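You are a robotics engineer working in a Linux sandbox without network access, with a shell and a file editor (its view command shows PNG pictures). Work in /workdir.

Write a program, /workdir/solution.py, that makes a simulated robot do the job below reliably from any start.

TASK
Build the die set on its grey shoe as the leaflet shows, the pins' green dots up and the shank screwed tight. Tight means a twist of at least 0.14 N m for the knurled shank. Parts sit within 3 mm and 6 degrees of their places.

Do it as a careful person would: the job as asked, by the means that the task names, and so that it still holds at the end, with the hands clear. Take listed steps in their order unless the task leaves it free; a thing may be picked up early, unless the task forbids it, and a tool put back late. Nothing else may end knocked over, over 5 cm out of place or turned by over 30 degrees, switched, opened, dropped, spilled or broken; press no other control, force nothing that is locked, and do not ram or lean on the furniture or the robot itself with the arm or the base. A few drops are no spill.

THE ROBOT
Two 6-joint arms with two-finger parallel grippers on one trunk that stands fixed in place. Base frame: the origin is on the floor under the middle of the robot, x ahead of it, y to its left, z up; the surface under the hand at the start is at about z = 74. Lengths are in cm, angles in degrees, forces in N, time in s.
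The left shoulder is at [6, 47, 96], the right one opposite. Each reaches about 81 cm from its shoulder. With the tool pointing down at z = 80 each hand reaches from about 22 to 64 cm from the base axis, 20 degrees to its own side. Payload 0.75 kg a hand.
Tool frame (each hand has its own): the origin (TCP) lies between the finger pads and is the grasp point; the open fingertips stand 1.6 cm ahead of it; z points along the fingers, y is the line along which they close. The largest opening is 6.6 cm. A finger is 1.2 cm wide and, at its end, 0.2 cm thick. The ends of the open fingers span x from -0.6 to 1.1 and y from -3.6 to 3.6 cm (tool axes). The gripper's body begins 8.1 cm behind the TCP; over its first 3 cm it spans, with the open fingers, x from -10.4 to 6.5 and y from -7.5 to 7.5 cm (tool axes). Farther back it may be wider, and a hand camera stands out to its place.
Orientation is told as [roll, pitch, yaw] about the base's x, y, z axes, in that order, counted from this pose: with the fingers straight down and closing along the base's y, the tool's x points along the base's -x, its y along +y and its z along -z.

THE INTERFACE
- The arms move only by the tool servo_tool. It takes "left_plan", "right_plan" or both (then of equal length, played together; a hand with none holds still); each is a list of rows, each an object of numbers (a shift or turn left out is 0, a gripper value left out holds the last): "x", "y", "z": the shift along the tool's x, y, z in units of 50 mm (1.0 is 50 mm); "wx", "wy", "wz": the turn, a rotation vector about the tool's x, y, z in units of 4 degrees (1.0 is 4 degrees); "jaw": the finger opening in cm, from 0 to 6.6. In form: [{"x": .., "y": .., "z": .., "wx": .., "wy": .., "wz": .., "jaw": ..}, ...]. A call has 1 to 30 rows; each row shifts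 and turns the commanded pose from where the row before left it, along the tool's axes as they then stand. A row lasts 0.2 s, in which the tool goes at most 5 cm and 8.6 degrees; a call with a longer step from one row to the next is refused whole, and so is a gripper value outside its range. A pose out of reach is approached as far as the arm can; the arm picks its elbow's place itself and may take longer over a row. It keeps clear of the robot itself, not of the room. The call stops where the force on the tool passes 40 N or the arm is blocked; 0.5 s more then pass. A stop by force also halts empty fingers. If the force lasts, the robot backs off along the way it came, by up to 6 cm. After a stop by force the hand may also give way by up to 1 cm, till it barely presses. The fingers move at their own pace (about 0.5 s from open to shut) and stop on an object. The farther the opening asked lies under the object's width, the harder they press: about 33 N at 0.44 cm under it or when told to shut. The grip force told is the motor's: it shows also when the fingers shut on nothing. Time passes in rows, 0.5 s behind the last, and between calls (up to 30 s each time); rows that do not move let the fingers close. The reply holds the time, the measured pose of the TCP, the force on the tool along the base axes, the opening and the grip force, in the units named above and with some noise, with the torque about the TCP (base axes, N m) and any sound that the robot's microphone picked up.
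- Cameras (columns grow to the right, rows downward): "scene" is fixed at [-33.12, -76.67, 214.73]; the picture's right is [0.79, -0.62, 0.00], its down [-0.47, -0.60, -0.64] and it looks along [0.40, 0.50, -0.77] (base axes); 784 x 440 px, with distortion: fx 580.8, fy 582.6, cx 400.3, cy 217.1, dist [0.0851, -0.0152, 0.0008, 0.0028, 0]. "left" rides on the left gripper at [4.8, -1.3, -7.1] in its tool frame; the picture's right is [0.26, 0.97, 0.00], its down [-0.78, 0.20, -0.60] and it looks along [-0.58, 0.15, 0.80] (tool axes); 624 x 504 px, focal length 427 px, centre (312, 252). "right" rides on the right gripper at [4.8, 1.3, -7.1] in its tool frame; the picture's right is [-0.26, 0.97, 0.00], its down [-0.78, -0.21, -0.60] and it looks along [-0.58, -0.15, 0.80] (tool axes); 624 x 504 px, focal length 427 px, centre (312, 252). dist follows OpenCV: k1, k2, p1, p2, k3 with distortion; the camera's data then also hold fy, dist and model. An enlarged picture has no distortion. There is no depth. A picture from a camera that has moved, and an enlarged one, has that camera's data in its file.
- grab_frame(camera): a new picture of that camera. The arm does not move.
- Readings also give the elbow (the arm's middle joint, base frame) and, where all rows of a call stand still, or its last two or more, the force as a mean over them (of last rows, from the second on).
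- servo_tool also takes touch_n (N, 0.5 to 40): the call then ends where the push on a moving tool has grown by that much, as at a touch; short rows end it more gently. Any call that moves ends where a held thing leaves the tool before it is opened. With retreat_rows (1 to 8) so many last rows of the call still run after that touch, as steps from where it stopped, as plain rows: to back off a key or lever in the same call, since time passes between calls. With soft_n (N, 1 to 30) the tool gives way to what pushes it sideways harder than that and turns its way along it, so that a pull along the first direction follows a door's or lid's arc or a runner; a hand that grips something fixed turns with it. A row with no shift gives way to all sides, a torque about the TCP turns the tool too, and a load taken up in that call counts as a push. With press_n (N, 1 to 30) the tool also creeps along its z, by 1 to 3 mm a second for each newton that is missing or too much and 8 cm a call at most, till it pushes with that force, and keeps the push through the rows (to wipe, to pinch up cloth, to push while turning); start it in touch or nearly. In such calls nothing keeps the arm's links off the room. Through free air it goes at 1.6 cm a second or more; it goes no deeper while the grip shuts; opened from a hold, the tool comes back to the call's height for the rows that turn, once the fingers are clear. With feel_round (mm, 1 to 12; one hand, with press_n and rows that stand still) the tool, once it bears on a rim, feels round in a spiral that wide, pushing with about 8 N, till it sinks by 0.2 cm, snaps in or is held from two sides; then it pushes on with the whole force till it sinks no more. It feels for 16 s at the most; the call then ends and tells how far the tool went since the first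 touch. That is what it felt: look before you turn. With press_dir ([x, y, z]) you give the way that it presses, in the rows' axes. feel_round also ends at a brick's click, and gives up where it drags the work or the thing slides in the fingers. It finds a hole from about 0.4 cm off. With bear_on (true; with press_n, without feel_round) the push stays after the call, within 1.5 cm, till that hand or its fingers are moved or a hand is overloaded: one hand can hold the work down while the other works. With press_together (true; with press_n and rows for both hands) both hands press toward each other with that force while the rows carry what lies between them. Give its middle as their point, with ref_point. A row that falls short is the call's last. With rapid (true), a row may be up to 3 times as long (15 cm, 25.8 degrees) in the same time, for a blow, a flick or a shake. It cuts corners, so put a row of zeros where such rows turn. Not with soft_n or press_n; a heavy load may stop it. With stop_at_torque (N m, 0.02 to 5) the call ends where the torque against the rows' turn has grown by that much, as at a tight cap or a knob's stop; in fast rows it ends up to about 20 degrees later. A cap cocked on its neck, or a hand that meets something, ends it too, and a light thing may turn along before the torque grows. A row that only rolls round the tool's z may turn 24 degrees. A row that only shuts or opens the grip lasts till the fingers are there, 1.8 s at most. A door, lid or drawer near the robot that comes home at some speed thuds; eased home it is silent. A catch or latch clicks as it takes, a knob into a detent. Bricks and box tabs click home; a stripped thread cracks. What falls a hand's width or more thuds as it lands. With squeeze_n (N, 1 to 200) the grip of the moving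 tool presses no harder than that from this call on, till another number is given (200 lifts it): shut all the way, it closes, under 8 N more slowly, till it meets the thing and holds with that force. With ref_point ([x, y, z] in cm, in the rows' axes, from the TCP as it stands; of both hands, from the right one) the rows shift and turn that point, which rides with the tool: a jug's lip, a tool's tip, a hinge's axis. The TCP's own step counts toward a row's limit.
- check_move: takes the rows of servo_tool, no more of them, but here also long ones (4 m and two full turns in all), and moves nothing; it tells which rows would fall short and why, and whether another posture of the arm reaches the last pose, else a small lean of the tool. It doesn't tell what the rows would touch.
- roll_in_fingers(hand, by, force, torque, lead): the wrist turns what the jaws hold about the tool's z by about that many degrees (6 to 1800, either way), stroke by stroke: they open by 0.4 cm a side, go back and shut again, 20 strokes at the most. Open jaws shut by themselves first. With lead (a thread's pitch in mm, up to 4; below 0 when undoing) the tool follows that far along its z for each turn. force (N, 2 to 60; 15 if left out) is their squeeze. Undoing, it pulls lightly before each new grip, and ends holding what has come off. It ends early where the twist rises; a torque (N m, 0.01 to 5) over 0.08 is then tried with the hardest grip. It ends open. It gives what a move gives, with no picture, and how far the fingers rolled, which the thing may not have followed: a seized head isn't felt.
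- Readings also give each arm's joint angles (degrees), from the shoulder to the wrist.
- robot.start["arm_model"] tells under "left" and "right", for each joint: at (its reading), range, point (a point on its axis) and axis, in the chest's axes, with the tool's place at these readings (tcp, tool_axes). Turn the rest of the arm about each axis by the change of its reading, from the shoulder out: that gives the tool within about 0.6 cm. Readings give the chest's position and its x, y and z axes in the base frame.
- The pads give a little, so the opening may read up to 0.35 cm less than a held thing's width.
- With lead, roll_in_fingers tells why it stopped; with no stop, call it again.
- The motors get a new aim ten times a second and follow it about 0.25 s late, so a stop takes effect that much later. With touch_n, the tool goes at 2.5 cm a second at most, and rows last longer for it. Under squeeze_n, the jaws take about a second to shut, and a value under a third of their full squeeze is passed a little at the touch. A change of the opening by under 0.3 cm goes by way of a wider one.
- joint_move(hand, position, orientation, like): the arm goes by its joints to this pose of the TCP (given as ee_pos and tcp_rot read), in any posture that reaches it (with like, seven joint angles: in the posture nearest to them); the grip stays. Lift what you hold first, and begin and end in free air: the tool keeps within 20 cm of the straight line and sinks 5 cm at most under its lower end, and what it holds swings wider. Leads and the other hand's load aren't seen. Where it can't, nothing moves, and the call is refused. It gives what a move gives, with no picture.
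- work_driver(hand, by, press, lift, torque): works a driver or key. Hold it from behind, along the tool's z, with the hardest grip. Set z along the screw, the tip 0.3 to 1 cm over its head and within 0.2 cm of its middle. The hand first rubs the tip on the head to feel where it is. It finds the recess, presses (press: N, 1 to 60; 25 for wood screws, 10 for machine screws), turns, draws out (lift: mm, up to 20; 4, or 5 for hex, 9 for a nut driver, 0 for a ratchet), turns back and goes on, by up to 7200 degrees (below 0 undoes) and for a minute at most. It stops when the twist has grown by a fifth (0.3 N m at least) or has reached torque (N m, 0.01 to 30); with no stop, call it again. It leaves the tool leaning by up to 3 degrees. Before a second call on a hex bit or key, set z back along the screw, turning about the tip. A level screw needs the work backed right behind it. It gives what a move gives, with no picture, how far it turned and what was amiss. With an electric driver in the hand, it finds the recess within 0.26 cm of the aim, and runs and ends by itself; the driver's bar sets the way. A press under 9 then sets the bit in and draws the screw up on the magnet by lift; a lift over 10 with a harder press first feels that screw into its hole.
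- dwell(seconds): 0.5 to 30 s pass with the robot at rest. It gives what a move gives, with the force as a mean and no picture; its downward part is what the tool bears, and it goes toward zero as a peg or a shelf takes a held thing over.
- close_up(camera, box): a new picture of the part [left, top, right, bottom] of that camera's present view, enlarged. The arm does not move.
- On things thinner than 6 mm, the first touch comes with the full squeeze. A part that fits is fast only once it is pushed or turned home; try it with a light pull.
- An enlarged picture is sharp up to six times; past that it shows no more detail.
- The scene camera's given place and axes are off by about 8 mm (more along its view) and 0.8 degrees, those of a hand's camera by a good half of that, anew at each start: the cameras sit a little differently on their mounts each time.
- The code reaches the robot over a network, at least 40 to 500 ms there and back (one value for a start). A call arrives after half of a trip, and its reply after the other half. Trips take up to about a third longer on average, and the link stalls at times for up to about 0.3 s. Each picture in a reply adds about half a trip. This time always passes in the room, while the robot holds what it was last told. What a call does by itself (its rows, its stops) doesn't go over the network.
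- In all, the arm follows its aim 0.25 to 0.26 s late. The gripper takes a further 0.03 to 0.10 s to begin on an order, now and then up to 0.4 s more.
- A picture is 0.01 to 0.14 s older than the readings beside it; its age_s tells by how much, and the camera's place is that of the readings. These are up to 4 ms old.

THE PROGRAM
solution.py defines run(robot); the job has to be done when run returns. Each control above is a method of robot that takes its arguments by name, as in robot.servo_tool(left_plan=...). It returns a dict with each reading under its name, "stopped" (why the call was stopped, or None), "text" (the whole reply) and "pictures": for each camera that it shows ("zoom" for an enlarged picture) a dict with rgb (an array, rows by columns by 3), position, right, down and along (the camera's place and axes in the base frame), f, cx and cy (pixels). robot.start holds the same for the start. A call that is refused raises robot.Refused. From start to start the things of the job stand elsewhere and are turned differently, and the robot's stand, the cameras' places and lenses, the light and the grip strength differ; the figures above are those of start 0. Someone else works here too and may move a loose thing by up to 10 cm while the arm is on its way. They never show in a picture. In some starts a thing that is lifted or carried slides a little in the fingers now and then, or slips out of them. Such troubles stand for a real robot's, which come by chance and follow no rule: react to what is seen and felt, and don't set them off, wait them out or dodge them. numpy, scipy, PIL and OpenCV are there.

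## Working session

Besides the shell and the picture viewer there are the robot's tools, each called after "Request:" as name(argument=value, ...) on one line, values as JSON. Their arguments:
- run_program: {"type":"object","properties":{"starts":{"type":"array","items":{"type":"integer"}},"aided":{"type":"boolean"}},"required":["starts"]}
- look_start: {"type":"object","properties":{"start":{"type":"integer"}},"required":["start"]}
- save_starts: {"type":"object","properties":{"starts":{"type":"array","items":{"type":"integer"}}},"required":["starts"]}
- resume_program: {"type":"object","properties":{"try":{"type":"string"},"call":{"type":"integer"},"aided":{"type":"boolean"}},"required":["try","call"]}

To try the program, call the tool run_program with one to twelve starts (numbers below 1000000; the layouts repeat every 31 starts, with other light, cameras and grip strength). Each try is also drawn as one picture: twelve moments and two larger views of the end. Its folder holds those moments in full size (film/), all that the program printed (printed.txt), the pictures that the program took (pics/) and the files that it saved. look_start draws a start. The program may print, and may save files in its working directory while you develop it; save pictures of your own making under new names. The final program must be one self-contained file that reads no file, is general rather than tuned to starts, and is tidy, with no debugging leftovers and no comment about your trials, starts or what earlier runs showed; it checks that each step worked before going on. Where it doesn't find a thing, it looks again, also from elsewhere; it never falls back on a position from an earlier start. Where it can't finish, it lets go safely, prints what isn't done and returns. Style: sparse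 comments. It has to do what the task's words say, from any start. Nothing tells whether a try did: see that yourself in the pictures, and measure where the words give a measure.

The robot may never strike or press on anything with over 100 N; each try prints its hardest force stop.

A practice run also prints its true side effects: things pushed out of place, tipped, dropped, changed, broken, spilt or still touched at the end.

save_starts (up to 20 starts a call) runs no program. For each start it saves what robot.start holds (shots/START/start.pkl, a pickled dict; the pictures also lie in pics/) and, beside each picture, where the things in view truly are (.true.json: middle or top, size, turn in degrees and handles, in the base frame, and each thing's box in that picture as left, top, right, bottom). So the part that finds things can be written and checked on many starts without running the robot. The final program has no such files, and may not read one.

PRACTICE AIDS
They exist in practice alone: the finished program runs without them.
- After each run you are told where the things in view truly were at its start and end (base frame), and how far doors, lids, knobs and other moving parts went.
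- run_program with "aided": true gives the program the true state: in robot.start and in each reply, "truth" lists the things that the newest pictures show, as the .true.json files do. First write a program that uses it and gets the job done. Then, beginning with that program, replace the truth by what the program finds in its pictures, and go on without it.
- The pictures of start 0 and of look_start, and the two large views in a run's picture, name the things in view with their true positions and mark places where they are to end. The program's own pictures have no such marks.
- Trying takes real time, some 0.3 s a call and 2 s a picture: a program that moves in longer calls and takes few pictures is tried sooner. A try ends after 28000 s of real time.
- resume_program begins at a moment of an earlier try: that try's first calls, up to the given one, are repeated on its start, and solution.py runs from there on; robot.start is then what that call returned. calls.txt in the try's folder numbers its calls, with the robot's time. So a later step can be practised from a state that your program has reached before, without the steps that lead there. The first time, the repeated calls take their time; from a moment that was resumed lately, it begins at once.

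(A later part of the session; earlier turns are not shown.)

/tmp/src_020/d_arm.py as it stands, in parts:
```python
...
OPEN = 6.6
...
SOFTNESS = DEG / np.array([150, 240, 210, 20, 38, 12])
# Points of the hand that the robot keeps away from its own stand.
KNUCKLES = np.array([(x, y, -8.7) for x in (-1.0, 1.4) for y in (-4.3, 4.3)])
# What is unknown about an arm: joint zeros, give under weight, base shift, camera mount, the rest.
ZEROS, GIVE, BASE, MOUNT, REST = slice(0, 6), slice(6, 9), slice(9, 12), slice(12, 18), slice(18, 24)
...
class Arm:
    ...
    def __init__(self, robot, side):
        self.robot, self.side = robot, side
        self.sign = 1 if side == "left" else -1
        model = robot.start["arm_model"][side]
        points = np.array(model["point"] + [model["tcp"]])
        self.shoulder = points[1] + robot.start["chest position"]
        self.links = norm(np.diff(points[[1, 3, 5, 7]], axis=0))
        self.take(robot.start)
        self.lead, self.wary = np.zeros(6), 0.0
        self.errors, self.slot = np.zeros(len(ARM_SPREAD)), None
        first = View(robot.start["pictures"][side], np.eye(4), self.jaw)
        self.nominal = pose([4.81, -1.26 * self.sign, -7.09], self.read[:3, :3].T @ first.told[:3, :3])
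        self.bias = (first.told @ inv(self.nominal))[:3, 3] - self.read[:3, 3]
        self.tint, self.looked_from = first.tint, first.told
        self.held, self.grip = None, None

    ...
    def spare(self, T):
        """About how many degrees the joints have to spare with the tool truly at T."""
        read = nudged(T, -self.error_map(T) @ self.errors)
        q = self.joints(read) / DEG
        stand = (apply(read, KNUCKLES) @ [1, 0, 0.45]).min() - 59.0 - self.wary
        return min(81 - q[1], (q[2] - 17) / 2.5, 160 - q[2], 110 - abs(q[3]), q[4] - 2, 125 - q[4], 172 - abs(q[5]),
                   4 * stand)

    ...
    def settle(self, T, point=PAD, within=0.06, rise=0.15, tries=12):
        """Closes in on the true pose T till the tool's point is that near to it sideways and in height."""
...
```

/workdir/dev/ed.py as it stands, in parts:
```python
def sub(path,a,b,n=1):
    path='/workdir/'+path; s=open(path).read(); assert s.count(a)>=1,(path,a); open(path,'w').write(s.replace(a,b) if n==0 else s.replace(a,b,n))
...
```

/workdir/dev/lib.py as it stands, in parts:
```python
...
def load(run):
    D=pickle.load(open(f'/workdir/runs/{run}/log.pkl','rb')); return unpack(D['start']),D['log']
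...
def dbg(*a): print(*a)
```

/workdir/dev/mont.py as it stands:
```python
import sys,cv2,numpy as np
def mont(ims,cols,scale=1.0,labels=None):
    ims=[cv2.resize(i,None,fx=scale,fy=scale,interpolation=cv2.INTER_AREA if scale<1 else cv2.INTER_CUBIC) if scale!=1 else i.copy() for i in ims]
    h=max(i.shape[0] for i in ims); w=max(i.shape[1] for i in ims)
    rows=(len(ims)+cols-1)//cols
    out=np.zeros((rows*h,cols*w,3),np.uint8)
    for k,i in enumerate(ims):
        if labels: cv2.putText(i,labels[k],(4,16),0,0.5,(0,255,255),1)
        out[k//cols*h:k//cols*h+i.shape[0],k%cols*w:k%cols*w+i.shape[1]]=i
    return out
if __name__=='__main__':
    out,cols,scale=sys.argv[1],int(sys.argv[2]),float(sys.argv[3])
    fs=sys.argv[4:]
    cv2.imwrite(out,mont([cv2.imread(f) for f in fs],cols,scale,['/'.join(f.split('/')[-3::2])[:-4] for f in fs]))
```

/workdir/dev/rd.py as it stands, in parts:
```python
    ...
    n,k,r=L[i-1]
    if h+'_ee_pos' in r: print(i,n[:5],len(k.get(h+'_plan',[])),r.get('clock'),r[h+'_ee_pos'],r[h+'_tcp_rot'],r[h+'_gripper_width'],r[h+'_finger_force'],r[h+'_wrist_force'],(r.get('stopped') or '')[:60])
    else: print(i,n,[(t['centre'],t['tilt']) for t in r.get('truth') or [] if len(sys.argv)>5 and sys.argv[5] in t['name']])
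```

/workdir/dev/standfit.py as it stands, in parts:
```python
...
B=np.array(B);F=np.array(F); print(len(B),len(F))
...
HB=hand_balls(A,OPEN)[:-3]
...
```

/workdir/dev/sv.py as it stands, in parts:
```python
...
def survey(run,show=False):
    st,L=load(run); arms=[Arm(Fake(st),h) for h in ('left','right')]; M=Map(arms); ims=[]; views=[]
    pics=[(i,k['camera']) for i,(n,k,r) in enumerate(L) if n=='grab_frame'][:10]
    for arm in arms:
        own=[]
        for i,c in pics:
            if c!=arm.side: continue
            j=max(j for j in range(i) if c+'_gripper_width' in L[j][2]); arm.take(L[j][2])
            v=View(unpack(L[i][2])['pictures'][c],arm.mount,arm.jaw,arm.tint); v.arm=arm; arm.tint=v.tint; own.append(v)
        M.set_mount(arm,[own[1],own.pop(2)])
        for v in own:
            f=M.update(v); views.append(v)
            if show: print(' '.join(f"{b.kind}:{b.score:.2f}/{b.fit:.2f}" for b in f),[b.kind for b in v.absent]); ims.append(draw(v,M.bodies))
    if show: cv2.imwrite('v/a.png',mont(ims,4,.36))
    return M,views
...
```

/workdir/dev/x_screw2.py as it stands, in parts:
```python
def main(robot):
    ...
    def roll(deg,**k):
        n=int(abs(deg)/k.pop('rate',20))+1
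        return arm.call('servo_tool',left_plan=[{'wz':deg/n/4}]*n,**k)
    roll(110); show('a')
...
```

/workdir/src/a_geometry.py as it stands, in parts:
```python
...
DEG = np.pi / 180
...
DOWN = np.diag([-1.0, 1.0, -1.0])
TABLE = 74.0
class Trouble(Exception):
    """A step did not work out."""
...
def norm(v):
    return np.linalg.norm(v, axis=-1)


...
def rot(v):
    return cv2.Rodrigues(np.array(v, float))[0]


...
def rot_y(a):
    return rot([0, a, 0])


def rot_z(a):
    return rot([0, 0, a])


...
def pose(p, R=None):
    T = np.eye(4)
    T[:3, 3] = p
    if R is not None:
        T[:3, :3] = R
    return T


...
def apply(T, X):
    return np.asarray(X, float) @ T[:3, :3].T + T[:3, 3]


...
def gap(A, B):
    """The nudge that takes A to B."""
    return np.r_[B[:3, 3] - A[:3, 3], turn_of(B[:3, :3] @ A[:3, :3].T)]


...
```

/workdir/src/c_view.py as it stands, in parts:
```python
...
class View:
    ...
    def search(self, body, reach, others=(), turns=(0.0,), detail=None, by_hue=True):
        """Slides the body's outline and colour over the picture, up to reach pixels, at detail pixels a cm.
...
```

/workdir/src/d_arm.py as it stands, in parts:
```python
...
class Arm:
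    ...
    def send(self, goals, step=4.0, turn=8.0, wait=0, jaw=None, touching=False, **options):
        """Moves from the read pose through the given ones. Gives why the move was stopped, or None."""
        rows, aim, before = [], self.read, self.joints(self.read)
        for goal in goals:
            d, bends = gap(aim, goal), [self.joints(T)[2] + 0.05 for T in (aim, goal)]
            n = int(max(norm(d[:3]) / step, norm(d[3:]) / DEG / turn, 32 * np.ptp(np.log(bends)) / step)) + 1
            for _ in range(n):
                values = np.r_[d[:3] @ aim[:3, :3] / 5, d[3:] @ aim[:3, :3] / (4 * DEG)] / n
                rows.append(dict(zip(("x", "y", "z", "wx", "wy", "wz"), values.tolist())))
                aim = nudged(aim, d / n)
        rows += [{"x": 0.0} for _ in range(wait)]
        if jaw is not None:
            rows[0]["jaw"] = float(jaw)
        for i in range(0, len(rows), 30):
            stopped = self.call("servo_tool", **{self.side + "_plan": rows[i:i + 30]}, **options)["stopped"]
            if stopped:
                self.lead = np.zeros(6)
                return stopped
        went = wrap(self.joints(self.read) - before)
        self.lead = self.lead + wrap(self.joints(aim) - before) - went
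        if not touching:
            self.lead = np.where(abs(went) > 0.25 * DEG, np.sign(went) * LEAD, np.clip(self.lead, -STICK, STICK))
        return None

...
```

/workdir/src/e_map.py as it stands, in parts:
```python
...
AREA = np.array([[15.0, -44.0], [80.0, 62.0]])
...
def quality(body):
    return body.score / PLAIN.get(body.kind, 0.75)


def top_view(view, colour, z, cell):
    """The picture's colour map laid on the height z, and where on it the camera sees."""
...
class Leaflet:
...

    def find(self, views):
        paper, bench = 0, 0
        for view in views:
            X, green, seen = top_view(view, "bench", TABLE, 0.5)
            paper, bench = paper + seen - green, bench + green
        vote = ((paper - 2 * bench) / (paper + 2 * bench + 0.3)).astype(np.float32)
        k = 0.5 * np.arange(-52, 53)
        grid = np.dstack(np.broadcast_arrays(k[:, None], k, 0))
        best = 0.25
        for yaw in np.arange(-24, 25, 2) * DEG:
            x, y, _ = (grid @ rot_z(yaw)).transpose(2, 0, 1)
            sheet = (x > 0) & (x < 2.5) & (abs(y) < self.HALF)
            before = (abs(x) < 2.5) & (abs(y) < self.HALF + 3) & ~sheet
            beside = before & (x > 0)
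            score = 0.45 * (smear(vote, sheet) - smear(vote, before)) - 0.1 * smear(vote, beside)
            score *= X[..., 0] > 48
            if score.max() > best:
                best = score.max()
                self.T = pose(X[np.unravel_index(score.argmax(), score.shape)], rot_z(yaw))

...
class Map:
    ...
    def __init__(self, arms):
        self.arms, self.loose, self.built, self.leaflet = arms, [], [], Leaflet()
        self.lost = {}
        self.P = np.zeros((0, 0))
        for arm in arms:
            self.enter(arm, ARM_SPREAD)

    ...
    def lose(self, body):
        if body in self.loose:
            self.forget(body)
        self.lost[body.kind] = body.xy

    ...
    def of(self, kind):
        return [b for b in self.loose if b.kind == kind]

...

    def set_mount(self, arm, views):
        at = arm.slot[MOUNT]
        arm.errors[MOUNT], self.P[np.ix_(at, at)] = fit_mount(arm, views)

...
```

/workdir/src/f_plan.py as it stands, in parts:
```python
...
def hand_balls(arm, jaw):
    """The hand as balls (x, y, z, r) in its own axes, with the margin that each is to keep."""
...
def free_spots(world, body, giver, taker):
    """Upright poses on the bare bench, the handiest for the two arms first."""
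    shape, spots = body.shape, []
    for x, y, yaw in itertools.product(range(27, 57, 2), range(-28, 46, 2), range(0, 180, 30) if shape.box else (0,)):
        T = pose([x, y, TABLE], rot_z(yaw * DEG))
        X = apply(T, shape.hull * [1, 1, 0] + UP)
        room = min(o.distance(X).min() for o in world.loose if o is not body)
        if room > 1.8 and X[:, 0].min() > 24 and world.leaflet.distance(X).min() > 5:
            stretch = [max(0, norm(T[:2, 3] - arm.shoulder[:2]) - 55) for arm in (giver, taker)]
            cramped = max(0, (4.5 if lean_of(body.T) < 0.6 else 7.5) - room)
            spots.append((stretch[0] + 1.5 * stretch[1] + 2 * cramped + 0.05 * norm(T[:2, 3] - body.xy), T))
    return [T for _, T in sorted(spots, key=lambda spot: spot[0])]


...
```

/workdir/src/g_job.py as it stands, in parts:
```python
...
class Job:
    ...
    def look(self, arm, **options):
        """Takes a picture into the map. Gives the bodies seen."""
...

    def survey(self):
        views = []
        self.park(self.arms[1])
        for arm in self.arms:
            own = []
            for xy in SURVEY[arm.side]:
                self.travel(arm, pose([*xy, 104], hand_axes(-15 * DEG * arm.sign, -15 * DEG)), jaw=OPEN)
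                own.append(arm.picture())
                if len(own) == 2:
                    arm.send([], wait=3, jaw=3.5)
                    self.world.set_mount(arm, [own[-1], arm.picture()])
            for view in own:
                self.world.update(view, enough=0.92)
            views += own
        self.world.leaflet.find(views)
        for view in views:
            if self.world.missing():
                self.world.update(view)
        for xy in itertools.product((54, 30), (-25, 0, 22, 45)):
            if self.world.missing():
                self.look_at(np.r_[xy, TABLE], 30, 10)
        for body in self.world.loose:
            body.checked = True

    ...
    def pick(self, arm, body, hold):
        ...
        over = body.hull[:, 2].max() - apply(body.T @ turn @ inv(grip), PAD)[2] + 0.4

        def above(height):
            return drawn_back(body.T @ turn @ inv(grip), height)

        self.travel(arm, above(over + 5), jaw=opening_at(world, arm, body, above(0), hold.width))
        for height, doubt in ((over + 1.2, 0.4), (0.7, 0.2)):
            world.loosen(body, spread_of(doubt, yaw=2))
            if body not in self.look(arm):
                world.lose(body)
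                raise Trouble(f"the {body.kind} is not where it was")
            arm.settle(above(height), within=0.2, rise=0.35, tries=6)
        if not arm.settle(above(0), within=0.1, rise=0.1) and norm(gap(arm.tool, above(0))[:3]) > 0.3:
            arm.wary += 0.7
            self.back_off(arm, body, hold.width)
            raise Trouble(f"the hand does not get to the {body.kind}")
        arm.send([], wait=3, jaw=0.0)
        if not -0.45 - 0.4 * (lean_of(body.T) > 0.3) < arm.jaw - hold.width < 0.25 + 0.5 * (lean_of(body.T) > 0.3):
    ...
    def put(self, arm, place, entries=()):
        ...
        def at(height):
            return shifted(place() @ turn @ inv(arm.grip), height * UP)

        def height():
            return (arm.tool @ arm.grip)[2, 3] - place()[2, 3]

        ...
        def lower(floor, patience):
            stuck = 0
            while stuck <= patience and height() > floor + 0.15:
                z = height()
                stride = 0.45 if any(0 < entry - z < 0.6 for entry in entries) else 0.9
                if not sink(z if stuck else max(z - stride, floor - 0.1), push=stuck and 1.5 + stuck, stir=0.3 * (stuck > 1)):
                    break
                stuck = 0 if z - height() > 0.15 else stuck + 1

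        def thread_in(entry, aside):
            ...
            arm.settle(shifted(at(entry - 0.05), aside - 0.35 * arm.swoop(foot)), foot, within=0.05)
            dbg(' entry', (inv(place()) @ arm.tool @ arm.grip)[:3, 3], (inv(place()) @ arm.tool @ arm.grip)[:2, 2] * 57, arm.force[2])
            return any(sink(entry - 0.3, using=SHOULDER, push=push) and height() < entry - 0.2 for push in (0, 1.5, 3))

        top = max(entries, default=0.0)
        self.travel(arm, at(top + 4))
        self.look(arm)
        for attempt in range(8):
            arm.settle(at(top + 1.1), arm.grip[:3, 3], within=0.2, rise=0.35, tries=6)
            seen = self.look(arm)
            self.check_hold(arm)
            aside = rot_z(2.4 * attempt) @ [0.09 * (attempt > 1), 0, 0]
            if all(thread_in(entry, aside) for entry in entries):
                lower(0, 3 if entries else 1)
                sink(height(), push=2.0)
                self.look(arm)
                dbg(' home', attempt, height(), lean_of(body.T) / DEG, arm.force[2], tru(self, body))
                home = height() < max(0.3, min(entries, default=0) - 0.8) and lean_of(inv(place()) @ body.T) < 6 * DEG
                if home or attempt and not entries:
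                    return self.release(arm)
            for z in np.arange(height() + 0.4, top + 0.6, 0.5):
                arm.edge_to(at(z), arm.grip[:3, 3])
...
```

```bash
cd /workdir; cat src/c_view.py; cat dev/build.py dev/harness.py dev/ed.py dev/s dev/d
```

```text
# ---------------------------------------------------------------- pictures

TIP_Z = 1.62
PAD = np.array([0.24, 0.0, TIP_Z - 0.3])
# A finger's outline, with y counted outward from its tip's inner edge.
FINGER_LINES = np.array([[(-0.25, 0, TIP_Z), (0.72, 0, TIP_Z)], [(-1.92, 0.45, -3), (-0.25, 0, TIP_Z)],
                         [(0.72, 0.22, TIP_Z), (1.46, 1.78, -2)]])
# The finger's faces as rows (a, b, c, d): inside, a x + b y + c (z - TIP_Z) + d < 0.
FINGER_FACES = np.array([(0, 0, 1, 0), (0, -1, -0.097, 0), (0, 1, 0.44, -0.22),
                         (-1, 0, 0.362, -0.25), (1, 0, 0.225, -0.72)])


def ramp(x, a, b):
    return np.clip((x - a) / (b - a), 0, 1)


def sample(image, uv):
    uv = uv.astype(np.float32)
    return cv2.remap(image, uv[..., 0], uv[..., 1], cv2.INTER_LINEAR, borderMode=cv2.BORDER_REPLICATE)


class View:
    """A hand camera's picture, with the best guess T of where the camera was."""

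    def __init__(self, picture, mount, jaw, tint=None):
        self.rgb = cv2.GaussianBlur(picture["rgb"].astype(np.float32), (0, 0), 0.8)
        self.f, self.centre = picture["f"], np.array([picture["cx"], picture["cy"]]) - 0.5
        self.size = np.array(self.rgb.shape[1::-1])
        u, _, v = np.linalg.svd(np.array([picture["right"], picture["down"], picture["along"]], float).T)
        self.told = pose(picture["position"], u @ v)
        self.T, self.mount, self.jaw = self.told, mount, jaw
        hue = np.log(self.rgb + 8)
        self.tones = {False: np.log(self.rgb + 25), True: 2.5 * hue - 2.4 * hue.mean(2, keepdims=True)}
        self.tint = self.bench_tint(tint)
        self.colours, self.grains, self.heed = {}, {}, np.ones(self.rgb.shape[:2], np.float32)

    @property
    def eye(self):
        return self.T[:3, 3]

    @property
    def tool(self):
        return self.T @ inv(self.mount)

    def chroma(self):
        r, g, b = np.log(self.rgb + 6).transpose(2, 0, 1)
        return np.dstack([r - g, b - g, g])

    def bench_tint(self, earlier):
        """The bench's chroma and brightness, against which all colours are judged."""
        c = self.chroma()[::4, ::4].reshape(-1, 3)
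        green = (c[:, 0] + c[:, 1] < -0.24) & (c[:, 0] + c[:, 1] > -0.8) & (c[:, 2] > 3.9)
        green &= abs(c[:, 0] - c[:, 1]) < 0.6
        if green.mean() < 0.04 and earlier is not None:
            return earlier
        return np.median(c[green] if green.any() else c, axis=0)

    def colour(self, name):
        """How much each pixel looks like the named finish, from 0 to 1."""
        if not self.colours:
            a, b, light = (self.chroma() - self.tint).astype(np.float32).transpose(2, 0, 1)
            grey = ramp(a + b, 0.16, 0.3) * ramp(abs(a - b), 0.55, 0.35) * ramp(a + b, 1.1, 0.85)
            self.colours = {
                "blue": ramp(b - a, 0.45, 0.75) * ramp(b, 0.25, 0.45),
                "red": ramp(a, 0.6, 0.85) * ramp(b, -0.2, 0.0),
                "brass": ramp(a - b, 0.25, 0.5) * ramp(a, 0.12, 0.25) * ramp(b, 0.1, -0.05),
                "green": ramp(-a, 0.08, 0.25) * ramp(b, 0.15, 0.03),
                "black": ramp(light, -0.25, -0.55) * ramp(abs(a - b), 0.55, 0.35) * ramp(a + b, 0.05, 0.2),
                "slate": grey * ramp(light, 0.3, 0.0) * ramp(light, -1.9, -1.5) * ramp(b - a, -0.08, 0.0),
                "white": grey * ramp(light, -0.3, 0.0),
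                "steel": grey * ramp(light, -1.0, -0.6),
                "sheen": ramp(a + b, 0.05, 0.16) * ramp(abs(a - b), 0.5, 0.3) * ramp(light, -1.0, -0.6),
                "bench": ramp(np.hypot(a, b), 0.2, 0.12) * ramp(light, -1.3, -0.9),
            }
        return self.colours[name]

    def project(self, X):
        c = apply(inv(self.T), X)
        return self.f * c[..., :2] / np.maximum(c[..., 2:], 0.5) + self.centre

    def depth(self, X):
        return (X - self.eye) @ self.T[:3, 2]

    def on_level(self, uv, z):
        """Where the pixels' rays meet the height z."""
        uv = (np.asarray(uv, float) - self.centre) / self.f
        ray = np.concatenate([uv, np.ones_like(uv[..., :1])], -1) @ self.T[:3, :3].T
        return self.eye + ray * (z - self.eye[2]) / np.minimum(ray[..., 2:], -0.05)

    def shows(self, X, margin=0.08):
        """Which points lie in the picture and not behind a finger."""
        uv = self.project(X)
        seen = (uv > 3).all(1) & (uv < self.size - 4).all(1) & (self.depth(X) > 1)
        eye, P = self.mount[:3, 3], apply(inv(self.tool), X)
        for side in (1, -1):
            a, b = ((Q * [1, side, 1] - [0, self.jaw / 2, TIP_Z]) @ FINGER_FACES[:, :3].T
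                    + FINGER_FACES[:, 3] - margin for Q in (eye, P))
            t = a / np.where(abs(a - b) < 1e-9, 1e-9, a - b)
            enters, leaves = np.where(a > b, t, 0).max(1), np.where(a < b, t, 1).min(1)
            seen &= np.maximum(enters, 0) >= np.minimum(leaves, 1)
        return seen

    def visible(self, body, X, others):
        seen = self.shows(X)
        for other in [body] + [o for o in others if o is not body]:
            if seen.any():
                seen[seen] = ~other.hides(self.eye, X[seen], -0.045 if other is body else 0.03)
        return seen

    def normals(self, X, along):
        """The pixels of edge points, the edges' normals there and how little they are foreshortened."""
        uv = self.project(X)
        t = (self.project(X + 0.01 * along) - uv) * 100
        return uv, unit(t)[:, ::-1] * [1, -1], norm(t) * self.depth(X) / self.f

    def outline(self, body, others=()):
        """The body's visible edge points and tangents, in its own axes."""
        step = np.clip(4 * self.depth(body.middle) / self.f, 0.15, 0.4) * (1.5 if body.shape.box else 1)
        X, along = map(np.vstack, zip(*body.shape.edges(apply(inv(body.T), self.eye), step)))
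        W = apply(body.T, X)
        keep = self.visible(body, W, others) & (self.normals(W, along @ body.T[:3, :3].T)[2] > 0.2)
        return X[keep], along[keep]

    def find_edges(self, tone, uv, n, spread):
        """How far along each normal the likeliest edge lies, and how clear it is (0 to 1)."""
        k = np.arange(-np.ceil(2.5 * spread) - 2, np.ceil(2.5 * spread) + 2.1, 0.5)
        line, side = uv[:, None] + n[:, None] * k[:, None], (n[:, ::-1] * [1, -1])[:, None]
        profile = sum(sample(tone, line + s * side) for s in (-2, -1, 0, 1, 2)) / 5
        slope = profile[:, 3:] - profile[:, :-3]
        mean = slope.mean(2, keepdims=True)
        power = np.sqrt(mean[..., 0] ** 2 + 2 * ((slope - mean) ** 2).sum(2)) / 1.5
        a, b, c = power[:, :-2], power[:, 1:-1], power[:, 2:]
        at = k[1:-4] + 0.75 + 0.25 * np.clip((c - a) / np.maximum(2 * b - a - c, 1e-6), -1, 1)
        merit = np.where((b >= a) & (b > c), np.maximum(b - 0.006, 0), 0) ** 0.7 * np.exp(-0.5 * (at / spread) ** 2)
        best = np.arange(len(uv)), merit.argmax(1)
        return at[best], ramp(b[best], 0.008, 0.035) * (merit[best] > 0)

    def pulls(self, body, outline, spread):
        """Weighted rows (points, gradients, misses) that draw an outline onto the picture's edges."""
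        X = apply(body.T, outline[0])
        uv, n, _ = self.normals(X, outline[1] @ body.T[:3, :3].T)
        spread = max(spread, 0.12 * body.glints * self.f / self.depth(body.middle))
        miss, clear = self.find_edges(self.tones[body.glints], uv, n, spread)
        z = self.depth(X)
        g = np.c_[n, -(n * (uv - self.centre)).sum(1) / self.f] @ self.T[:3, :3].T * (self.f / z)[:, None]
        noise = np.hypot(0.25 * spread, 0.02 * self.f / z)
        fits = clear / (1 + (miss / (1.5 * noise)) ** 2) ** 2
        share = min(1.0, (36 if body.shape.box else 14) / len(X))
        w = np.sqrt(fits * share) / noise
        return X, g * w[:, None], miss * w, float(np.mean(clear * (abs(miss) < 2 * noise)))

    def grain(self, scale, by_hue=False):
        """The picture's edges at that scale, as the cosine and sine of twice their angle."""
        if (scale, by_hue) not in self.grains:
            tone = cv2.resize(self.tones[by_hue], None, fx=scale, fy=scale, interpolation=cv2.INTER_AREA)
            gx, gy = (cv2.Sobel(tone, cv2.CV_32F, i, 1 - i) / 8 for i in (1, 0))
            xx, yy, xy = (gx * gx).mean(2), (gy * gy).mean(2), (gx * gy).mean(2)
            weight = cv2.resize(self.heed, xx.shape[::-1], interpolation=cv2.INTER_AREA) / (xx + yy + 6e-4)
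            self.grains[scale, by_hue] = [(xx - yy) * weight, 2 * xy * weight]
        return self.grains[scale, by_hue]

    def without(self, known):
        """This view, blind to the edges that the known bodies explain."""
        rest, a = copy.copy(self), np.arange(16) * np.pi / 8
        rest.grains, rest.heed = {}, self.heed.copy()
        for body in (b for b in known if self.depth(b.hull).min() > 1):
            shape, patches = body.shape, [body.shape.hull]
            if shape.box:
                patches = [np.array([P - 0.3 * t, P + 0.3 * t]) for P, t in zip(*self.outline(body))]
                patches += [np.c_[x + r * np.cos(a), y + r * np.sin(a), z + 0 * a] for x, y, r, z in (*shape.rings, *shape.marks)]
            for X in patches:
                corners = cv2.convexHull(np.rint(self.project(apply(body.T, X))).astype(np.int32))
                cv2.fillConvexPoly(rest.heed, corners, 0)
                cv2.polylines(rest.heed, [corners], True, 0, int(0.25 * self.f / self.depth(body.middle)) + 3)
        return rest

    def search(self, body, reach, others=(), turns=(0.0,), detail=None, by_hue=True):
        """Slides the body's outline and colour over the picture, up to reach pixels, at detail pixels a cm.

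        Gives the best score (0 to 1), the shift in pixels and the turn about the upright.
        """
        X, along = self.outline(body, others)
        if len(X) < 8:
            return 0.0, np.zeros(2), 0.0
        finish, patch = body.finish()
        patch = patch[self.visible(body, apply(body.T, patch), others)]
        detail = detail or (7 if body.shape.box or body.glints else 13)
        scale = min(1.0, 0.05 * max(1, round(20 * detail * self.depth(body.middle) / self.f)))
        colour = cv2.resize(self.colour(finish), None, fx=scale, fy=scale, interpolation=cv2.INTER_AREA)
        r = int(reach * scale) + 1
        maps = [np.pad(m, r + 2) for m in self.grain(scale, by_hue and body.glints) + [colour]]

        def slide(image, uv, weights):
            total = np.zeros((2 * r + 1, 2 * r + 1), np.float32)
            at = np.clip(np.rint((uv + 0.5) * scale - 0.5), -2, np.array(colour.shape[::-1]) + 1).astype(int) + 2
            for (u, v), w in zip(at, weights):
                total += w * image[v:v + 2 * r + 1, u:u + 2 * r + 1]
            return total / max(1, len(at))

        k = np.arange(-r, r + 1) / r
        far = 0.06 * (k[:, None] ** 2 + k ** 2)
        best = (-1.0, np.zeros(2), 0.0)
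        for turn in turns:
            T = body.turned(turn)
            uv, n, _ = self.normals(apply(T, X), along @ T[:3, :3].T)
            score = slide(maps[0], uv, n[:, 0] ** 2 - n[:, 1] ** 2) + slide(maps[1], uv, 2 * n[:, 0] * n[:, 1])
            if len(patch) > 5:
                score *= 0.35 + 0.65 * ramp(slide(maps[2], self.project(apply(T, patch)), np.ones(len(patch))), 0, 0.6)
            v, u = np.unravel_index((score - far).argmax(), score.shape)
            if score[v, u] > best[0]:
                best = (float(score[v, u]), np.array([u - r, v - r]) / scale, turn)
        return best


"""build.py [experiment]: src -> solution.py; with a name, adds the dev harness and dev/<name>.py"""
import glob,sys
src='\n\n\n'.join(open(f).read().strip('\n') for f in sorted(glob.glob('/workdir/src/*.py')))+'\n'
if len(sys.argv)>1:
    src+='\n\n'+open('/workdir/dev/harness.py').read()
    for n in sys.argv[1:]:
        if n!='dev': src+='\n\n'+open(f'/workdir/dev/{n}.py').read()
open('/workdir/solution.py','w').write(src); compile(src,'s','exec'); print(len(src.splitlines()),'lines')
import pickle, time, os, traceback
np.set_printoptions(precision=2, suppress=True, linewidth=200)
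KIND={'passed pin':'pin','die spring':'spring','guide bush':'bush','die button':'button','stop post':'post','top plate':'plate','round punch':'punch','knurled shank':'shank','punch holder':'holder','die shoe':'shoe'}
LOG=[]; _dbg=open('dbg.txt','w')
def dbg(*a): print(f'[{len(LOG)}]',*a,file=_dbg,flush=True)
def _pack(r):
    r=dict(r)
    if r.get('pictures'): r['pictures']={k:{**p,'rgb':cv2.imencode('.png',p['rgb'])[1]} for k,p in r['pictures'].items()}
    return r
class Rec:
    def __init__(s,robot): s._r=robot; s.start=robot.start; s.Refused=robot.Refused; s.truth=robot.start.get('truth')
    def __getattr__(s,name):
        def f(**k):
            r=getattr(s._r,name)(**k); LOG.append((name,k,_pack(r)))
            if r.get('pictures'): s.truth=r.get('truth')
            if r.get('stopped'): dbg('STOPPED',r['stopped'])
            return r
        return f
def draw(view,bodies,k=1.5):
    im=cv2.resize(np.clip(view.rgb,0,255).astype(np.uint8)[...,::-1],None,fx=k,fy=k,interpolation=cv2.INTER_CUBIC)
    im=(255*(im/255.)**.75).astype(np.uint8)
    for b in bodies:
        if view.depth(b.middle)<2: continue
        X,_=view.outline(b,bodies)
        for u in view.project(apply(b.T,X)): cv2.circle(im,tuple(int(x) for x in np.rint(((u+.5)*k-.5)*8)),7,(0,0,255),-1,cv2.LINE_AA,3)
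    cv2.putText(im,str(len(LOG)),(5,28),0,1,(0,255,255),2)
    return im
_update=Map.update
def _u(s,view,*a,**k):
    t=time.time(); f=_update(s,view,*a,**k); os.makedirs('o',exist_ok=True)
    cv2.imwrite(f'o/{len(LOG):04d}.jpg',draw(view,s.bodies),[1,85])
    dbg('PIC',view.arm.side,f'{time.time()-t:.1f}s',' '.join(f"{b.kind}:{b.score:.2f}/{b.fit:.2f}" for b in f),'| absent',[(b.kind,round(b.score,2)) for b in view.absent])
    VIEWS[len(LOG)]=(view.arm.side,view.T,view.mount,view.jaw,view.tint,[(b.kind,b.T) for b in s.bodies],s.leaflet.T)
    return f
Map.update=_u; VIEWS={}
try: main=run
except NameError: pass
def run(robot):
    try: main(Rec(robot))
    except Exception: dbg('CRASH',traceback.format_exc()); print('CRASH',traceback.format_exc()[-300:])
    finally: pickle.dump(dict(start=_pack(robot.start),log=LOG,views=VIEWS),open('log.pkl','wb'))
def tru(job,body):
    c=[t for t in job.robot.truth or [] if KIND.get(t['name'])==body.kind]
    if not c: return 'not in truth'
    t=min(c,key=lambda t:norm(np.array(t['centre'])-body.middle)); return t['centre'],t['foot_top_z'],t['tilt'],t['yaw']
def sub(path,a,b,n=1):
    path='/workdir/'+path; s=open(path).read(); assert s.count(a)>=1,(path,a); open(path,'w').write(s.replace(a,b) if n==0 else s.replace(a,b,n))
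def between(path,a,b,new):
    path='/workdir/'+path; s=open(path).read(); i=s.index(a); j=s.index(b,i) if b else len(s); open(path,'w').write(s[:i]+new+s[j:])
#!/bin/bash
# s NNN [all]: notable lines of a batch
for r in /workdir/runs/$1_*; do echo "## $(basename $r) $(tail -1 $r/dbg.txt | cut -c1-90)"; /workdir/dev/d $r | grep -E "TROUBLE|examine|STOPPED|SLID|home [1-9]|CRASH|DROP${2:+|$2}" | grep -v "torque grew" | sed -E 's/([0-9]\.[0-9]{2})[0-9]+/\1/g' | cut -c1-130 | head -${3:-14}; done
#!/bin/bash
# d [run glob]: compact dbg
r=${1:-$(ls -d /workdir/runs/* | tail -1)}; [ -d "$r" ] || r=$(ls -d /workdir/runs/*$1 | tail -1)
sed 's/array//g; s/np.float64//g; s/  */ /g; s/\[ /[/g; s/ \]/]/g' $r/dbg.txt
```

```bash
cd /workdir; cat dev/x_stand.py dev/standfit.py; ls runs; grep -l "meet the robot" runs/*/dbg.txt | head -20
```

```text
import re
def main(robot):
    rng=np.random.default_rng(1); out=[]; arms=[Arm(robot,h) for h in ('left','right')]
    def row(A,B):
        d=gap(A,B); return dict(zip(("x","y","z","wx","wy","wz"),np.r_[d[:3]@A[:3,:3]/5,d[3:]@A[:3,:3]/(4*DEG)].tolist()))
    while len(out)<700:
        arm=arms[len(out)%2]; a=rng.uniform(0,2*np.pi); t=rng.uniform(0,55)*DEG*(rng.random()<.8)
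        p=np.array([rng.uniform(19,40),rng.uniform(-30,45),76.])
        R=rot(t*np.array([np.cos(a),np.sin(a),0]))@hand_axes(arm.heading_to(p)+rng.uniform(-150,150)*DEG); T=pose(p,R)
        ok=True
        for h in (0,10,20):
            q=arm.joints(shifted(T,h*UP))/DEG; ok&=min(81-q[1],q[2]-20,160-q[2],110-abs(q[3]),q[4]-2,125-q[4],172-abs(q[5]))>0.5
        if not ok or min(p[0],apply(T,[0,0,-20])[0])>32: continue
        P=[arm.read]+[shifted(T,h*UP) for h in np.r_[24,22,20:-.1:-.8]]
        r=robot.check_move(**{arm.side+'_plan':[row(A,B) for A,B in zip(P,P[1:])]})
        out.append((arm.side,P[1:],r['text']))
    pickle.dump(out,open('stand.pkl','wb'))
from lib import *
import re
from scipy.optimize import least_squares
O=pickle.load(open('runs/024_start1/stand.pkl','rb')); B=[];F=[]
for side,P,t in O:
    m=re.search(r"\(row (\d+): the arm would meet the robot's body; short by ([\d.]+)",t); sg=1 if side=='left' else -1
    fix=lambda T:T@np.diag([1,sg,1,1])
    if m and int(m[1])>2: k=int(m[1])-1; B.append(fix(shifted(P[k],min(.8,float(m[2]))*UP))); F+=[fix(T) for T in P[:k-1][::3]]
    elif t.startswith('every'): F+=[fix(T) for T in P[::-4]]
B=np.array(B);F=np.array(F); print(len(B),len(F))

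class A: sign=1
HB=hand_balls(A,OPEN)[:-3]
def clear(p,T):
    b=np.vstack([HB,p[3:].reshape(-1,4)]); W=np.einsum('nij,kj->nki',T[:,:3,:3],b[:,:3])+T[:,None,:3,3]
    dx,dz=W[...,0]-p[0],W[...,2]-p[1]
    return np.hypot(np.maximum(dx,0),np.maximum(dz,0))+np.minimum(np.maximum(dx,dz),0)-b[:,3]-p[2]
def res(p): return np.r_[clear(p,B).min(1),np.minimum(clear(p,F).min(1),0),.05*(p-p0)]
F=F[clear(np.r_[18,85,0,0,0,-20,5,-8,0,-12,4],F).min(1)<4]
p0=np.r_[18,85,1, 5.4,-1.4,-8,2.4, -8.3,0,-11.5,3, 0,0,-20,4, 0,0,-14,4, -5,0,-11,3]
r=least_squares(res,p0,loss='soft_l1',f_scale=.3); p=r.x
print(p[:3],p[3:].reshape(-1,4).round(1).tolist()); a=clear(p,B).argmin(1); e=clear(p,B).min(1); print(np.percentile(e,[0,5,50,95,99]),np.percentile(clear(p,F).min(1),[0,.5,2]))
g=np.where(a<96,a//12,np.where(a<len(HB),8,a-len(HB)+9))
for k in np.unique(g): print(k,(g==k).sum(),np.percentile(e[g==k],[0,50,100]).round(1),end=' | ')
002_start1
004_start1
005_start10
006_start1
008_start1
008_start12
008_start27
008_start9
009_start27
010_start62
010_start63
011_start47
012_start47
013_start48
014_start47
015_start47
016_start47
017_start35
017_start47
018_start47
019_start47
020_start100
020_start101
020_start102
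020_start103
021_start104
021_start105
021_start106
021_start107
022_start102
022_start103
022_start108
022_start109
023_start103
023_start109
023_start117
023_start119
024_start1
runs/014_start47/dbg.txt
```

```bash
cd /workdir; cat dev/lib.py | head -40; cat > dev/meet.py <<'E'
from lib import *
import re,glob
class A: sign=1
def balls(sign,jaw):
    A.sign=sign
    return np.vstack([hand_balls(A,jaw)[:-3],[(5,-1.4*sign,-9.1,1.8),(-8.2,0,-10.5,2.1),(0,0,-14.5,3.2)]])
def clear(T,sign,jaw=OPEN):
    b=balls(sign,jaw); W=apply(T,b[:,:3]); dx,dz=W[:,0]-16.6,W[:,2]-83.2
    c=np.hypot(np.maximum(dx,0),np.maximum(dz,0))+np.minimum(np.maximum(dx,dz),0)-b[:,3]
    return c.min(),W[c.argmin()]
for f in sorted(glob.glob('runs/*/log.pkl')):
    try: L=pickle.load(open(f,'rb'))
    except Exception as e: continue
    if not isinstance(L,dict): continue
    n=0
    for i,(name,k,r) in enumerate(L['log']):
        if "robot's body" in r.get('text','') and name=='servo_tool':
            side='left' if 'left_plan' in k else 'right'
            roll,pitch,yaw=np.array(r[side+'_tcp_rot'])*DEG
            T=pose(r[side+'_ee_pos'],rot_z(yaw)@rot_y(pitch)@rot([roll,0,0])@DOWN)
            n+=1
            if n<4: print(f[5:20],i+1,side,r[side+'_ee_pos'],r[side+'_tcp_rot'],r[side+'_gripper_width'],clear(T,1 if side=='left' else -1), re.search(r".{60}robot's body.{60}",r['text'],re.S)[0].replace('\n',' ') if n==1 else '')
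    if n: print(n)
E
python3 dev/meet.py
```

```text
import glob,pickle,sys,os,json,time
sys.path.insert(0,'/workdir/dev')
for _f in sorted(glob.glob('/workdir/src/*.py')): exec(compile(open(_f).read(),_f,'exec'))
from mont import mont
np.set_printoptions(precision=3,suppress=True,linewidth=170)
KIND={'passed pin':'pin','die spring':'spring','guide bush':'bush','die button':'button','stop post':'post','top plate':'plate','round punch':'punch','knurled shank':'shank','punch holder':'holder','die shoe':'shoe'}
def true_things(s):
    out=[]
    for ss in (s%31,s%31+31):
      for c in ('scene','left','right'):
        try: T=json.load(open(f'/workdir/shots/{ss}/pics/000_{c}.true.json'))['things']
        except: continue
        for t in T:
            if not any(o['name']==t['name'] and norm(np.array(o['centre'])-t['centre'])<1 for o in out): out.append(t)
    return out
def true_bodies(s):
    return [Body(KIND[t['name']],pose([*t['centre'][:2],t['foot_top_z'][0]],rot_z(t['yaw']*DEG))) for t in true_things(s) if t['name'] in KIND]
def nominal_mount(h):
    s=1 if h=='left' else -1
    u,_,v=np.linalg.svd(np.array([[.2559*s,.9667,0],[-.7758,.2054*s,-.5966],[-.5767,.1527*s,.8026]]).T)
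    return pose([4.81,-1.26*s,-7.09],u@v)
def draw(view,bodies,k=2,others=None,img=None):
    im=cv2.resize(np.clip(view.rgb if img is None else img,0,255).astype(np.uint8)[...,::-1],None,fx=k,fy=k,interpolation=cv2.INTER_CUBIC)
    im=(255*(im/255.)**.75).astype(np.uint8)
    for b in bodies:
        X,_=view.outline(b,bodies if others is None else others)
        for u in view.project(apply(b.T,X)): cv2.circle(im,tuple(int(x) for x in np.rint(((u+.5)*k-.5)*8)),5,(0,0,255),-1,cv2.LINE_AA,3)
    return im
def unpack(r):
    if r.get('pictures'): r={**r,'pictures':{k:{**p,'rgb':cv2.imdecode(p['rgb'],1)} for k,p in r['pictures'].items()}}
    return r
def load(run):
    D=pickle.load(open(f'/workdir/runs/{run}/log.pkl','rb')); return unpack(D['start']),D['log']
class Fake:
    def __init__(s,start): s.start=start
def dbg(*a): print(*a)Traceback (most recent call last):
  File "/workdir/dev/meet.py", line 16, in <module>
    for i,(name,k,r) in enumerate(L['log']):
          ^^^^^^^^^^
ValueError: too many values to unpack (expected 3)
```

```bash
cd /workdir; sed -i 's/    if not isinstance(L,dict): continue/    if not isinstance(L,dict) or not L["log"] or len(L["log"][0])!=3: continue/' dev/meet.py; python3 dev/meet.py
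```

```text
011_start47/log 297 left [23.06, 21.8, 79.12] [-0.3, 1.6, -61.5] 4.57 (np.float64(-0.2378785214546542), array([16.738, 20.582, 83.588])) as far as the arm can: row 7 (row 7: the arm would meet the robot's body; short by 0.8 cm and 0.0 degrees) right_ee_pos: [26.95, -45
011_start47/log 298 left [23.04, 21.83, 79.07] [-0.3, 1.7, -61.5] 4.57 (np.float64(-0.28724842725284794), array([16.722, 20.605, 83.542])) 
011_start47/log 299 left [23.03, 21.83, 79.07] [-0.3, 1.7, -61.5] 4.57 (np.float64(-0.2904851304846801), array([16.712, 20.605, 83.542])) 
27
023_start103/lo 617 right [32.39, -0.96, 85.18] [-3.6, 50.9, 165.2] 1.68 (np.float64(1.4446836642396121), array([19.359,  1.801, 85.425]))  far as the arm can: row 22 (row 22: the arm would meet the robot's body; short by 1.0 cm and 0.0 degrees) right joints allow a turn
023_start103/lo 619 right [32.39, -0.95, 85.16] [-3.7, 50.9, 165.2] 1.68 (np.float64(1.4287370156278132), array([19.355,  1.793, 85.405])) 
023_start103/lo 620 right [32.39, -0.95, 85.15] [-3.7, 50.9, 165.2] 1.68 (np.float64(1.4224977893786388), array([19.355,  1.793, 85.395])) 
9
```

```bash
cd /workdir; cat > dev/standfit2.py <<'E'
exec(open('dev/standfit.py').read().split('def res')[0])
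roll,pitch,yaw=np.array([-3.6,50.9,165.2])*DEG
T103=pose([32.39,-.96,85.18],rot_z(yaw)@rot_y(pitch)@rot([roll,0,0])@DOWN)@np.diag([1,-1,1,1])
for extra in ([5.4,-1.4,-8,2.4,-8.3,0,-11.5,4.5,0,0,-20,6],[5.2,-1.4,-8.8,3.0,-8.2,0,-11,3,0,0,-15,3.6,0,0,-20,5],[5.4,-1.4,-8,2.4,5,-1.4,-10.6,2,-8.2,0,-11,3,0,0,-15,3.6,0,0,-20,5]):
    p=np.r_[16.6,83.2,0,extra]
    c=clear(p,B); e=c.min(1); a=c.argmin(1)
    g=np.where(a<96,0,np.where(a<len(HB),8,a-len(HB)+9))
    print(np.percentile(e,[0,5,50,90,95,99,100]),clear(p,T103[None]).min())
    for k in np.unique(g): print('  ',k,(g==k).sum(),np.percentile(e[g==k],[0,50,90,100]).round(1))
print(B[e>.6][:,:3,3])
E
python3 dev/standfit2.py
```

```text
202 4050
[-2.281 -1.571  0.04   0.459  0.632  2.048  5.603] -1.1161495949739533
   0 149 [-1.   0.2  0.5  3.6]
   8 16 [-1.6 -0.7 -0.1  0.2]
   9 22 [-2.3 -1.1  0.   0.2]
   10 14 [-2.2 -1.4 -1.1  5.6]
   11 1 [0.3 0.3 0.3 0.3]
[-2.07  -1.371  0.056  0.459  0.632  2.048  5.97 ] 0.478590298946981
   0 154 [-1.   0.2  0.5  6. ]
   8 16 [-1.6 -0.7 -0.1  0.2]
   9 20 [-2.1 -1.2  0.   0.2]
   10 11 [-1.  -0.2  0.   0.3]
   11 1 [-0.4 -0.4 -0.4 -0.4]
[-2.281 -1.313  0.04   0.459  0.632  2.048  5.97 ] 0.478590298946981
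   0 152 [-1.   0.2  0.5  6. ]
   8 16 [-1.6 -0.7 -0.1  0.2]
   9 22 [-2.3 -1.1  0.   0.2]
   11 11 [-1.  -0.2  0.   0.3]
   12 1 [-0.4 -0.4 -0.4 -0.4]
[[ 21.894  43.781  82.1  ]
 [ 19.885 -26.067  84.8  ]
 [ 20.837  43.992  89.4  ]
 [ 21.622  41.874  80.   ]
 [ 19.814  28.254  83.8  ]
 [ 22.724  44.508  80.8  ]
 [ 20.363  40.167  85.6  ]
 [ 20.886  15.477  84.8  ]
 [ 19.708 -23.668  84.8  ]
 [ 19.765 -16.12   84.8  ]
 [ 20.94   43.411  91.2  ]
 [ 19.08  -10.658  84.4  ]]
```

```bash
cd /workdir; cat dev/plan_all.py; cd dev; python3 - <<'E'
from ed import *
sub('src/d_arm.py','''# Points of the hand that the robot keeps away from its own stand.
KNUCKLES = np.array([(x, y, -8.7) for x in (-1.0, 1.4) for y in (-4.3, 4.3)])
''','''# The upper front edge (x, z) of the room round its own stand that the robot keeps the hands out of.
STAND = np.array([16.9, 83.4])
''')
sub('src/d_arm.py','''        stand = (apply(read, KNUCKLES) @ [1, 0, 0.45]).min() - 59.0 - self.wary
''','''        beyond = apply(read, self.balls[:, :3])[:, ::2] - STAND
        stand = (norm(np.maximum(beyond, 0)) + np.minimum(beyond.max(1), 0) - self.balls[:, 3]).min() - self.wary
''')
sub('src/d_arm.py','''        self.lead, self.wary = np.zeros(6), 0.0
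''','''        self.balls, self.lead, self.wary = hand_balls(self, OPEN), np.zeros(6), 0.0
''')
E
cd ..; (python3 dev/plan_all.py 0 > /tmp/p0.txt 2>&1 &  python3 dev/plan_all.py 1 > /tmp/p1.txt 2>&1; wait); sort -n /tmp/p0.txt /tmp/p1.txt | cut -c1-220
```

```text
from lib import *
def world_of(s):
    st=pickle.load(open(f'shots/{s}/start.pkl','rb')); arms=[Arm(Fake(st),h) for h in ('left','right')]; M=Map(arms)
    for b in true_bodies(s): M.add(b,spread_of())
    for t in true_things(s):
        if t['name']=='leaflet':
            y=wrap(t['yaw']*DEG,np.pi/2); M.leaflet.T=pose([*t['centre'][:2],74],rot_z(y))@pose([-9,0,0])
    return M
def chain(M,b,goal):
    o=[]
    for _ in range(4):
        c=Planner(M,b).next_carry(goal)
        if not c: return o+['FAIL']
        o.append(f"{c.arm.side[0].upper()}{np.arctan2(-c.hold.grip[0,2],-c.hold.grip[2,2])/DEG+.01:.0f}"+'m'*c.hold.makeshift+('_' if lean_of(c.goal)>1 else '')); b.T=c.goal
        if c.goal is goal: return o
    return o+['LOOP']
if __name__=='__main__':
  for s in range(int(sys.argv[1]),31,2):
    M=world_of(s); out=[]; t0=time.time()
    for kind,seat,_ in STEPS:
        c=M.of(kind)
        if not c: out.append('?'); continue
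        b=max(c,key=lambda b:norm(b.middle-M.arms[0].shoulder)); o=chain(M,b,M.shoe.T@pose(seat))
        out.append(kind[:2]+':'+'>'.join(o)); M.build_in(b,pose(seat))
    print(f'{s:2d}',' '.join(o for o in out if o[3:] not in ('L0','L4','L8')),round(time.time()-t0))
 0 po:R28 pl:R0>L0 pu:R8>L0 sh:R0>L0 6
 1 po:R28 pi:L16 sp:L48>L4 pl:R8>L0 pu:R0>L0 7
 2 po:R20 pi:L16 pi:L-4 sp:L16 pl:R12>L0 sh:R0>L0 5
 3 bu:L16 po:R0>L0 pi:R24>L12 pi:L28>L0 sp:L12 bu:L12 pl:R4>L4 pu:R0>L4 sh:R0>L4 14
 4 bu:R0>L0 po:R28 pi:L20 sp:L16 pl:R8>L0 pu:R0>L0 7
 5 po:L28 pi:L12 pl:R24>L0 sh:R0>L0 5
 6 po:R20 pl:R16>L0 3
 7 po:R12 pl:R24 pu:R20 4
 8 po:L24 pl:R16>L0 pu:R0>L0 sh:R4>L0 6
 9 bu:R0>L0 po:R28 ? pl:R4>L0 pu:L12 sh:L16 5
10 po:L16 pl:R20m>L0 pu:R0>L0 sh:L12 6
11 po:L20 pl:R24>L0 3
12 po:L24 sp:L16 pl:R16>L0 sh:L16 4
13 bu:R0>L0 po:R20 pi:R16 sp:L16 pl:R16>L0 5
14 bu:L16 po:R0>L0 pi:L24 sp:L12 bu:L12 pl:R0>L4 pu:R12>L4 sh:R16>L4 12
15 po:L20 pi:L16 bu:L-4 pl:R32>L0 6
16 po:L16 bu:L-12 pu:L12 sh:R4>L0 4
17 po:R16 ? pl:R24 pu:R20 sh:R0>L0 6
18 po:R0>L0 pl:R8>L0 sh:R0>L0 5
19 bu:L16 po:R28 sp:L16 pl:R0>L0 pu:R0>L0 5
20 po:L24 pl:R4>L0 sh:L12 3
21 pl:R32 pu:R28 sh:R0>L0 5
22 bu:L16 po:R28 pi:L20 pi:L12 pl:R0>L0 18
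23 po:R28 pi:L32>L4 pl:R0>L0 sh:R0>L0 5
24 po:R0>L0 sp:R0>L0 pl:L-8m>L0 sh:R20>L0 7
25 po:L16 pi:L12 pl:R0>L12 pu:R32>L0 sh:L-4 5
26 bu:R0>L0 po:R28 sp:R20>L4 pl:R0>L0 pu:L28 sh:L16m>L0 8
27 bu:L16 po:R28 pl:R4>L0 sh:R0>L0 5
28 bu:L12 po:R28 pi:L16 pl:R12>L0 pu:L12 3
29 po:L12 ? pl:L28 sh:R0>L0 4
30 bu:L16 po:R0>L0 pi:L-4 sp:L-4 bu:L-12 pu:R0>L0 5
```

```bash
cd /workdir/dev; python3 - <<'E'
from ed import *
sub('src/g_job.py','''            stuck = 0
            while stuck''','''            stuck, lowest = 0, height()
            while stuck''')
sub('src/g_job.py','''                stuck = 0 if z - height() > 0.15 else stuck + 1
''','''                stuck, lowest = (0, height()) if height() < lowest - 0.15 else (stuck + 1, lowest)
''')
sub('src/g_job.py','''            arm.settle(at(top + 1.1), arm.grip[:3, 3], within=0.2, rise=0.35, tries=6)
            seen = self.look(arm)
''','''            arm.settle(at(top + 1.1), arm.grip[:3, 3], within=0.2, rise=0.35, tries=6)
            if norm(gap(arm.tool, at(top + 1.1))[:3]) > 1.0:
                arm.wary += 0.7
                raise Trouble(f"the hand does not get there with the {body.kind}")
            self.look(arm)
''')
sub('src/g_job.py','''    def survey(self):''','''    def sees(self, arm, body):
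        return body in self.look(arm) and quality(body) + body.fit > 1.1

    def survey(self):''')
sub('src/g_job.py','''            if body not in self.look(arm):
                world.lose(body)''','''            if not self.sees(arm, body):
                world.lose(body)''')
sub('src/g_job.py','''        if body not in self.look(arm):
            self.world.lose(body)''','''        if not self.sees(arm, body):
            self.world.lose(body)''')
sub('src/g_job.py','''        self.world.leaflet.find(views)
''','''        self.world.find_bounds(views)
''')
sub('src/e_map.py','''    def find(self, views):
        paper, bench = 0, 0
        for view in views:
            X, green, seen = top_view(view, "bench", TABLE, 0.5)
            paper, bench = paper + seen - green, bench + green
        vote''','''    def find(self, X, bench, paper):
        vote''')
sub('src/e_map.py','''    def set_mount(self''','''    def find_bounds(self, views):
        """Finds the bench's front edge and the leaflet at its back."""
        grids, bench, seen = zip(*(top_view(view, "bench", TABLE, 0.5) for view in views))
        X, bench, seen = grids[0], sum(bench), sum(seen)
        self.front = X[np.argmax(bench.sum(1) > 0.4 * seen.sum(1) + 1), 0, 0]
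        self.leaflet.find(X, bench, seen - bench)
        dbg(' front', self.front)

    def set_mount(self''')
sub('src/e_map.py','''        self.lost = {}
''','''        self.lost, self.front = {}, AREA[0, 0]
''')
sub('src/f_plan.py','X[:, 0].min() > 24 and','X[:, 0].min() > max(24, world.front + 3) and')
E
cd ..; cat dev/sv.py; grep -n "leaflet.find" dev/*.py
```

```text
"""sv.py run [draw]: replay the survey"""
from lib import *
def survey(run,show=False):
    st,L=load(run); arms=[Arm(Fake(st),h) for h in ('left','right')]; M=Map(arms); ims=[]; views=[]
    pics=[(i,k['camera']) for i,(n,k,r) in enumerate(L) if n=='grab_frame'][:10]
    for arm in arms:
        own=[]
        for i,c in pics:
            if c!=arm.side: continue
            j=max(j for j in range(i) if c+'_gripper_width' in L[j][2]); arm.take(L[j][2])
            v=View(unpack(L[i][2])['pictures'][c],arm.mount,arm.jaw,arm.tint); v.arm=arm; arm.tint=v.tint; own.append(v)
        M.set_mount(arm,[own[1],own.pop(2)])
        for v in own:
            f=M.update(v); views.append(v)
            if show: print(' '.join(f"{b.kind}:{b.score:.2f}/{b.fit:.2f}" for b in f),[b.kind for b in v.absent]); ims.append(draw(v,M.bodies))
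    if show: cv2.imwrite('v/a.png',mont(ims,4,.36))
    return M,views
if __name__=='__main__':
  for run in sys.argv[1:]:
    M,_=survey(os.path.basename(run),len(sys.argv)==2); B=true_bodies(int(run.split('start')[1]))
    print(run,'missing',M.missing(),'false',[(b.kind,b.xy.round()) for b in M.loose if not any(t.kind==b.kind and norm(t.middle-b.middle)<2.5 for t in B)])
```

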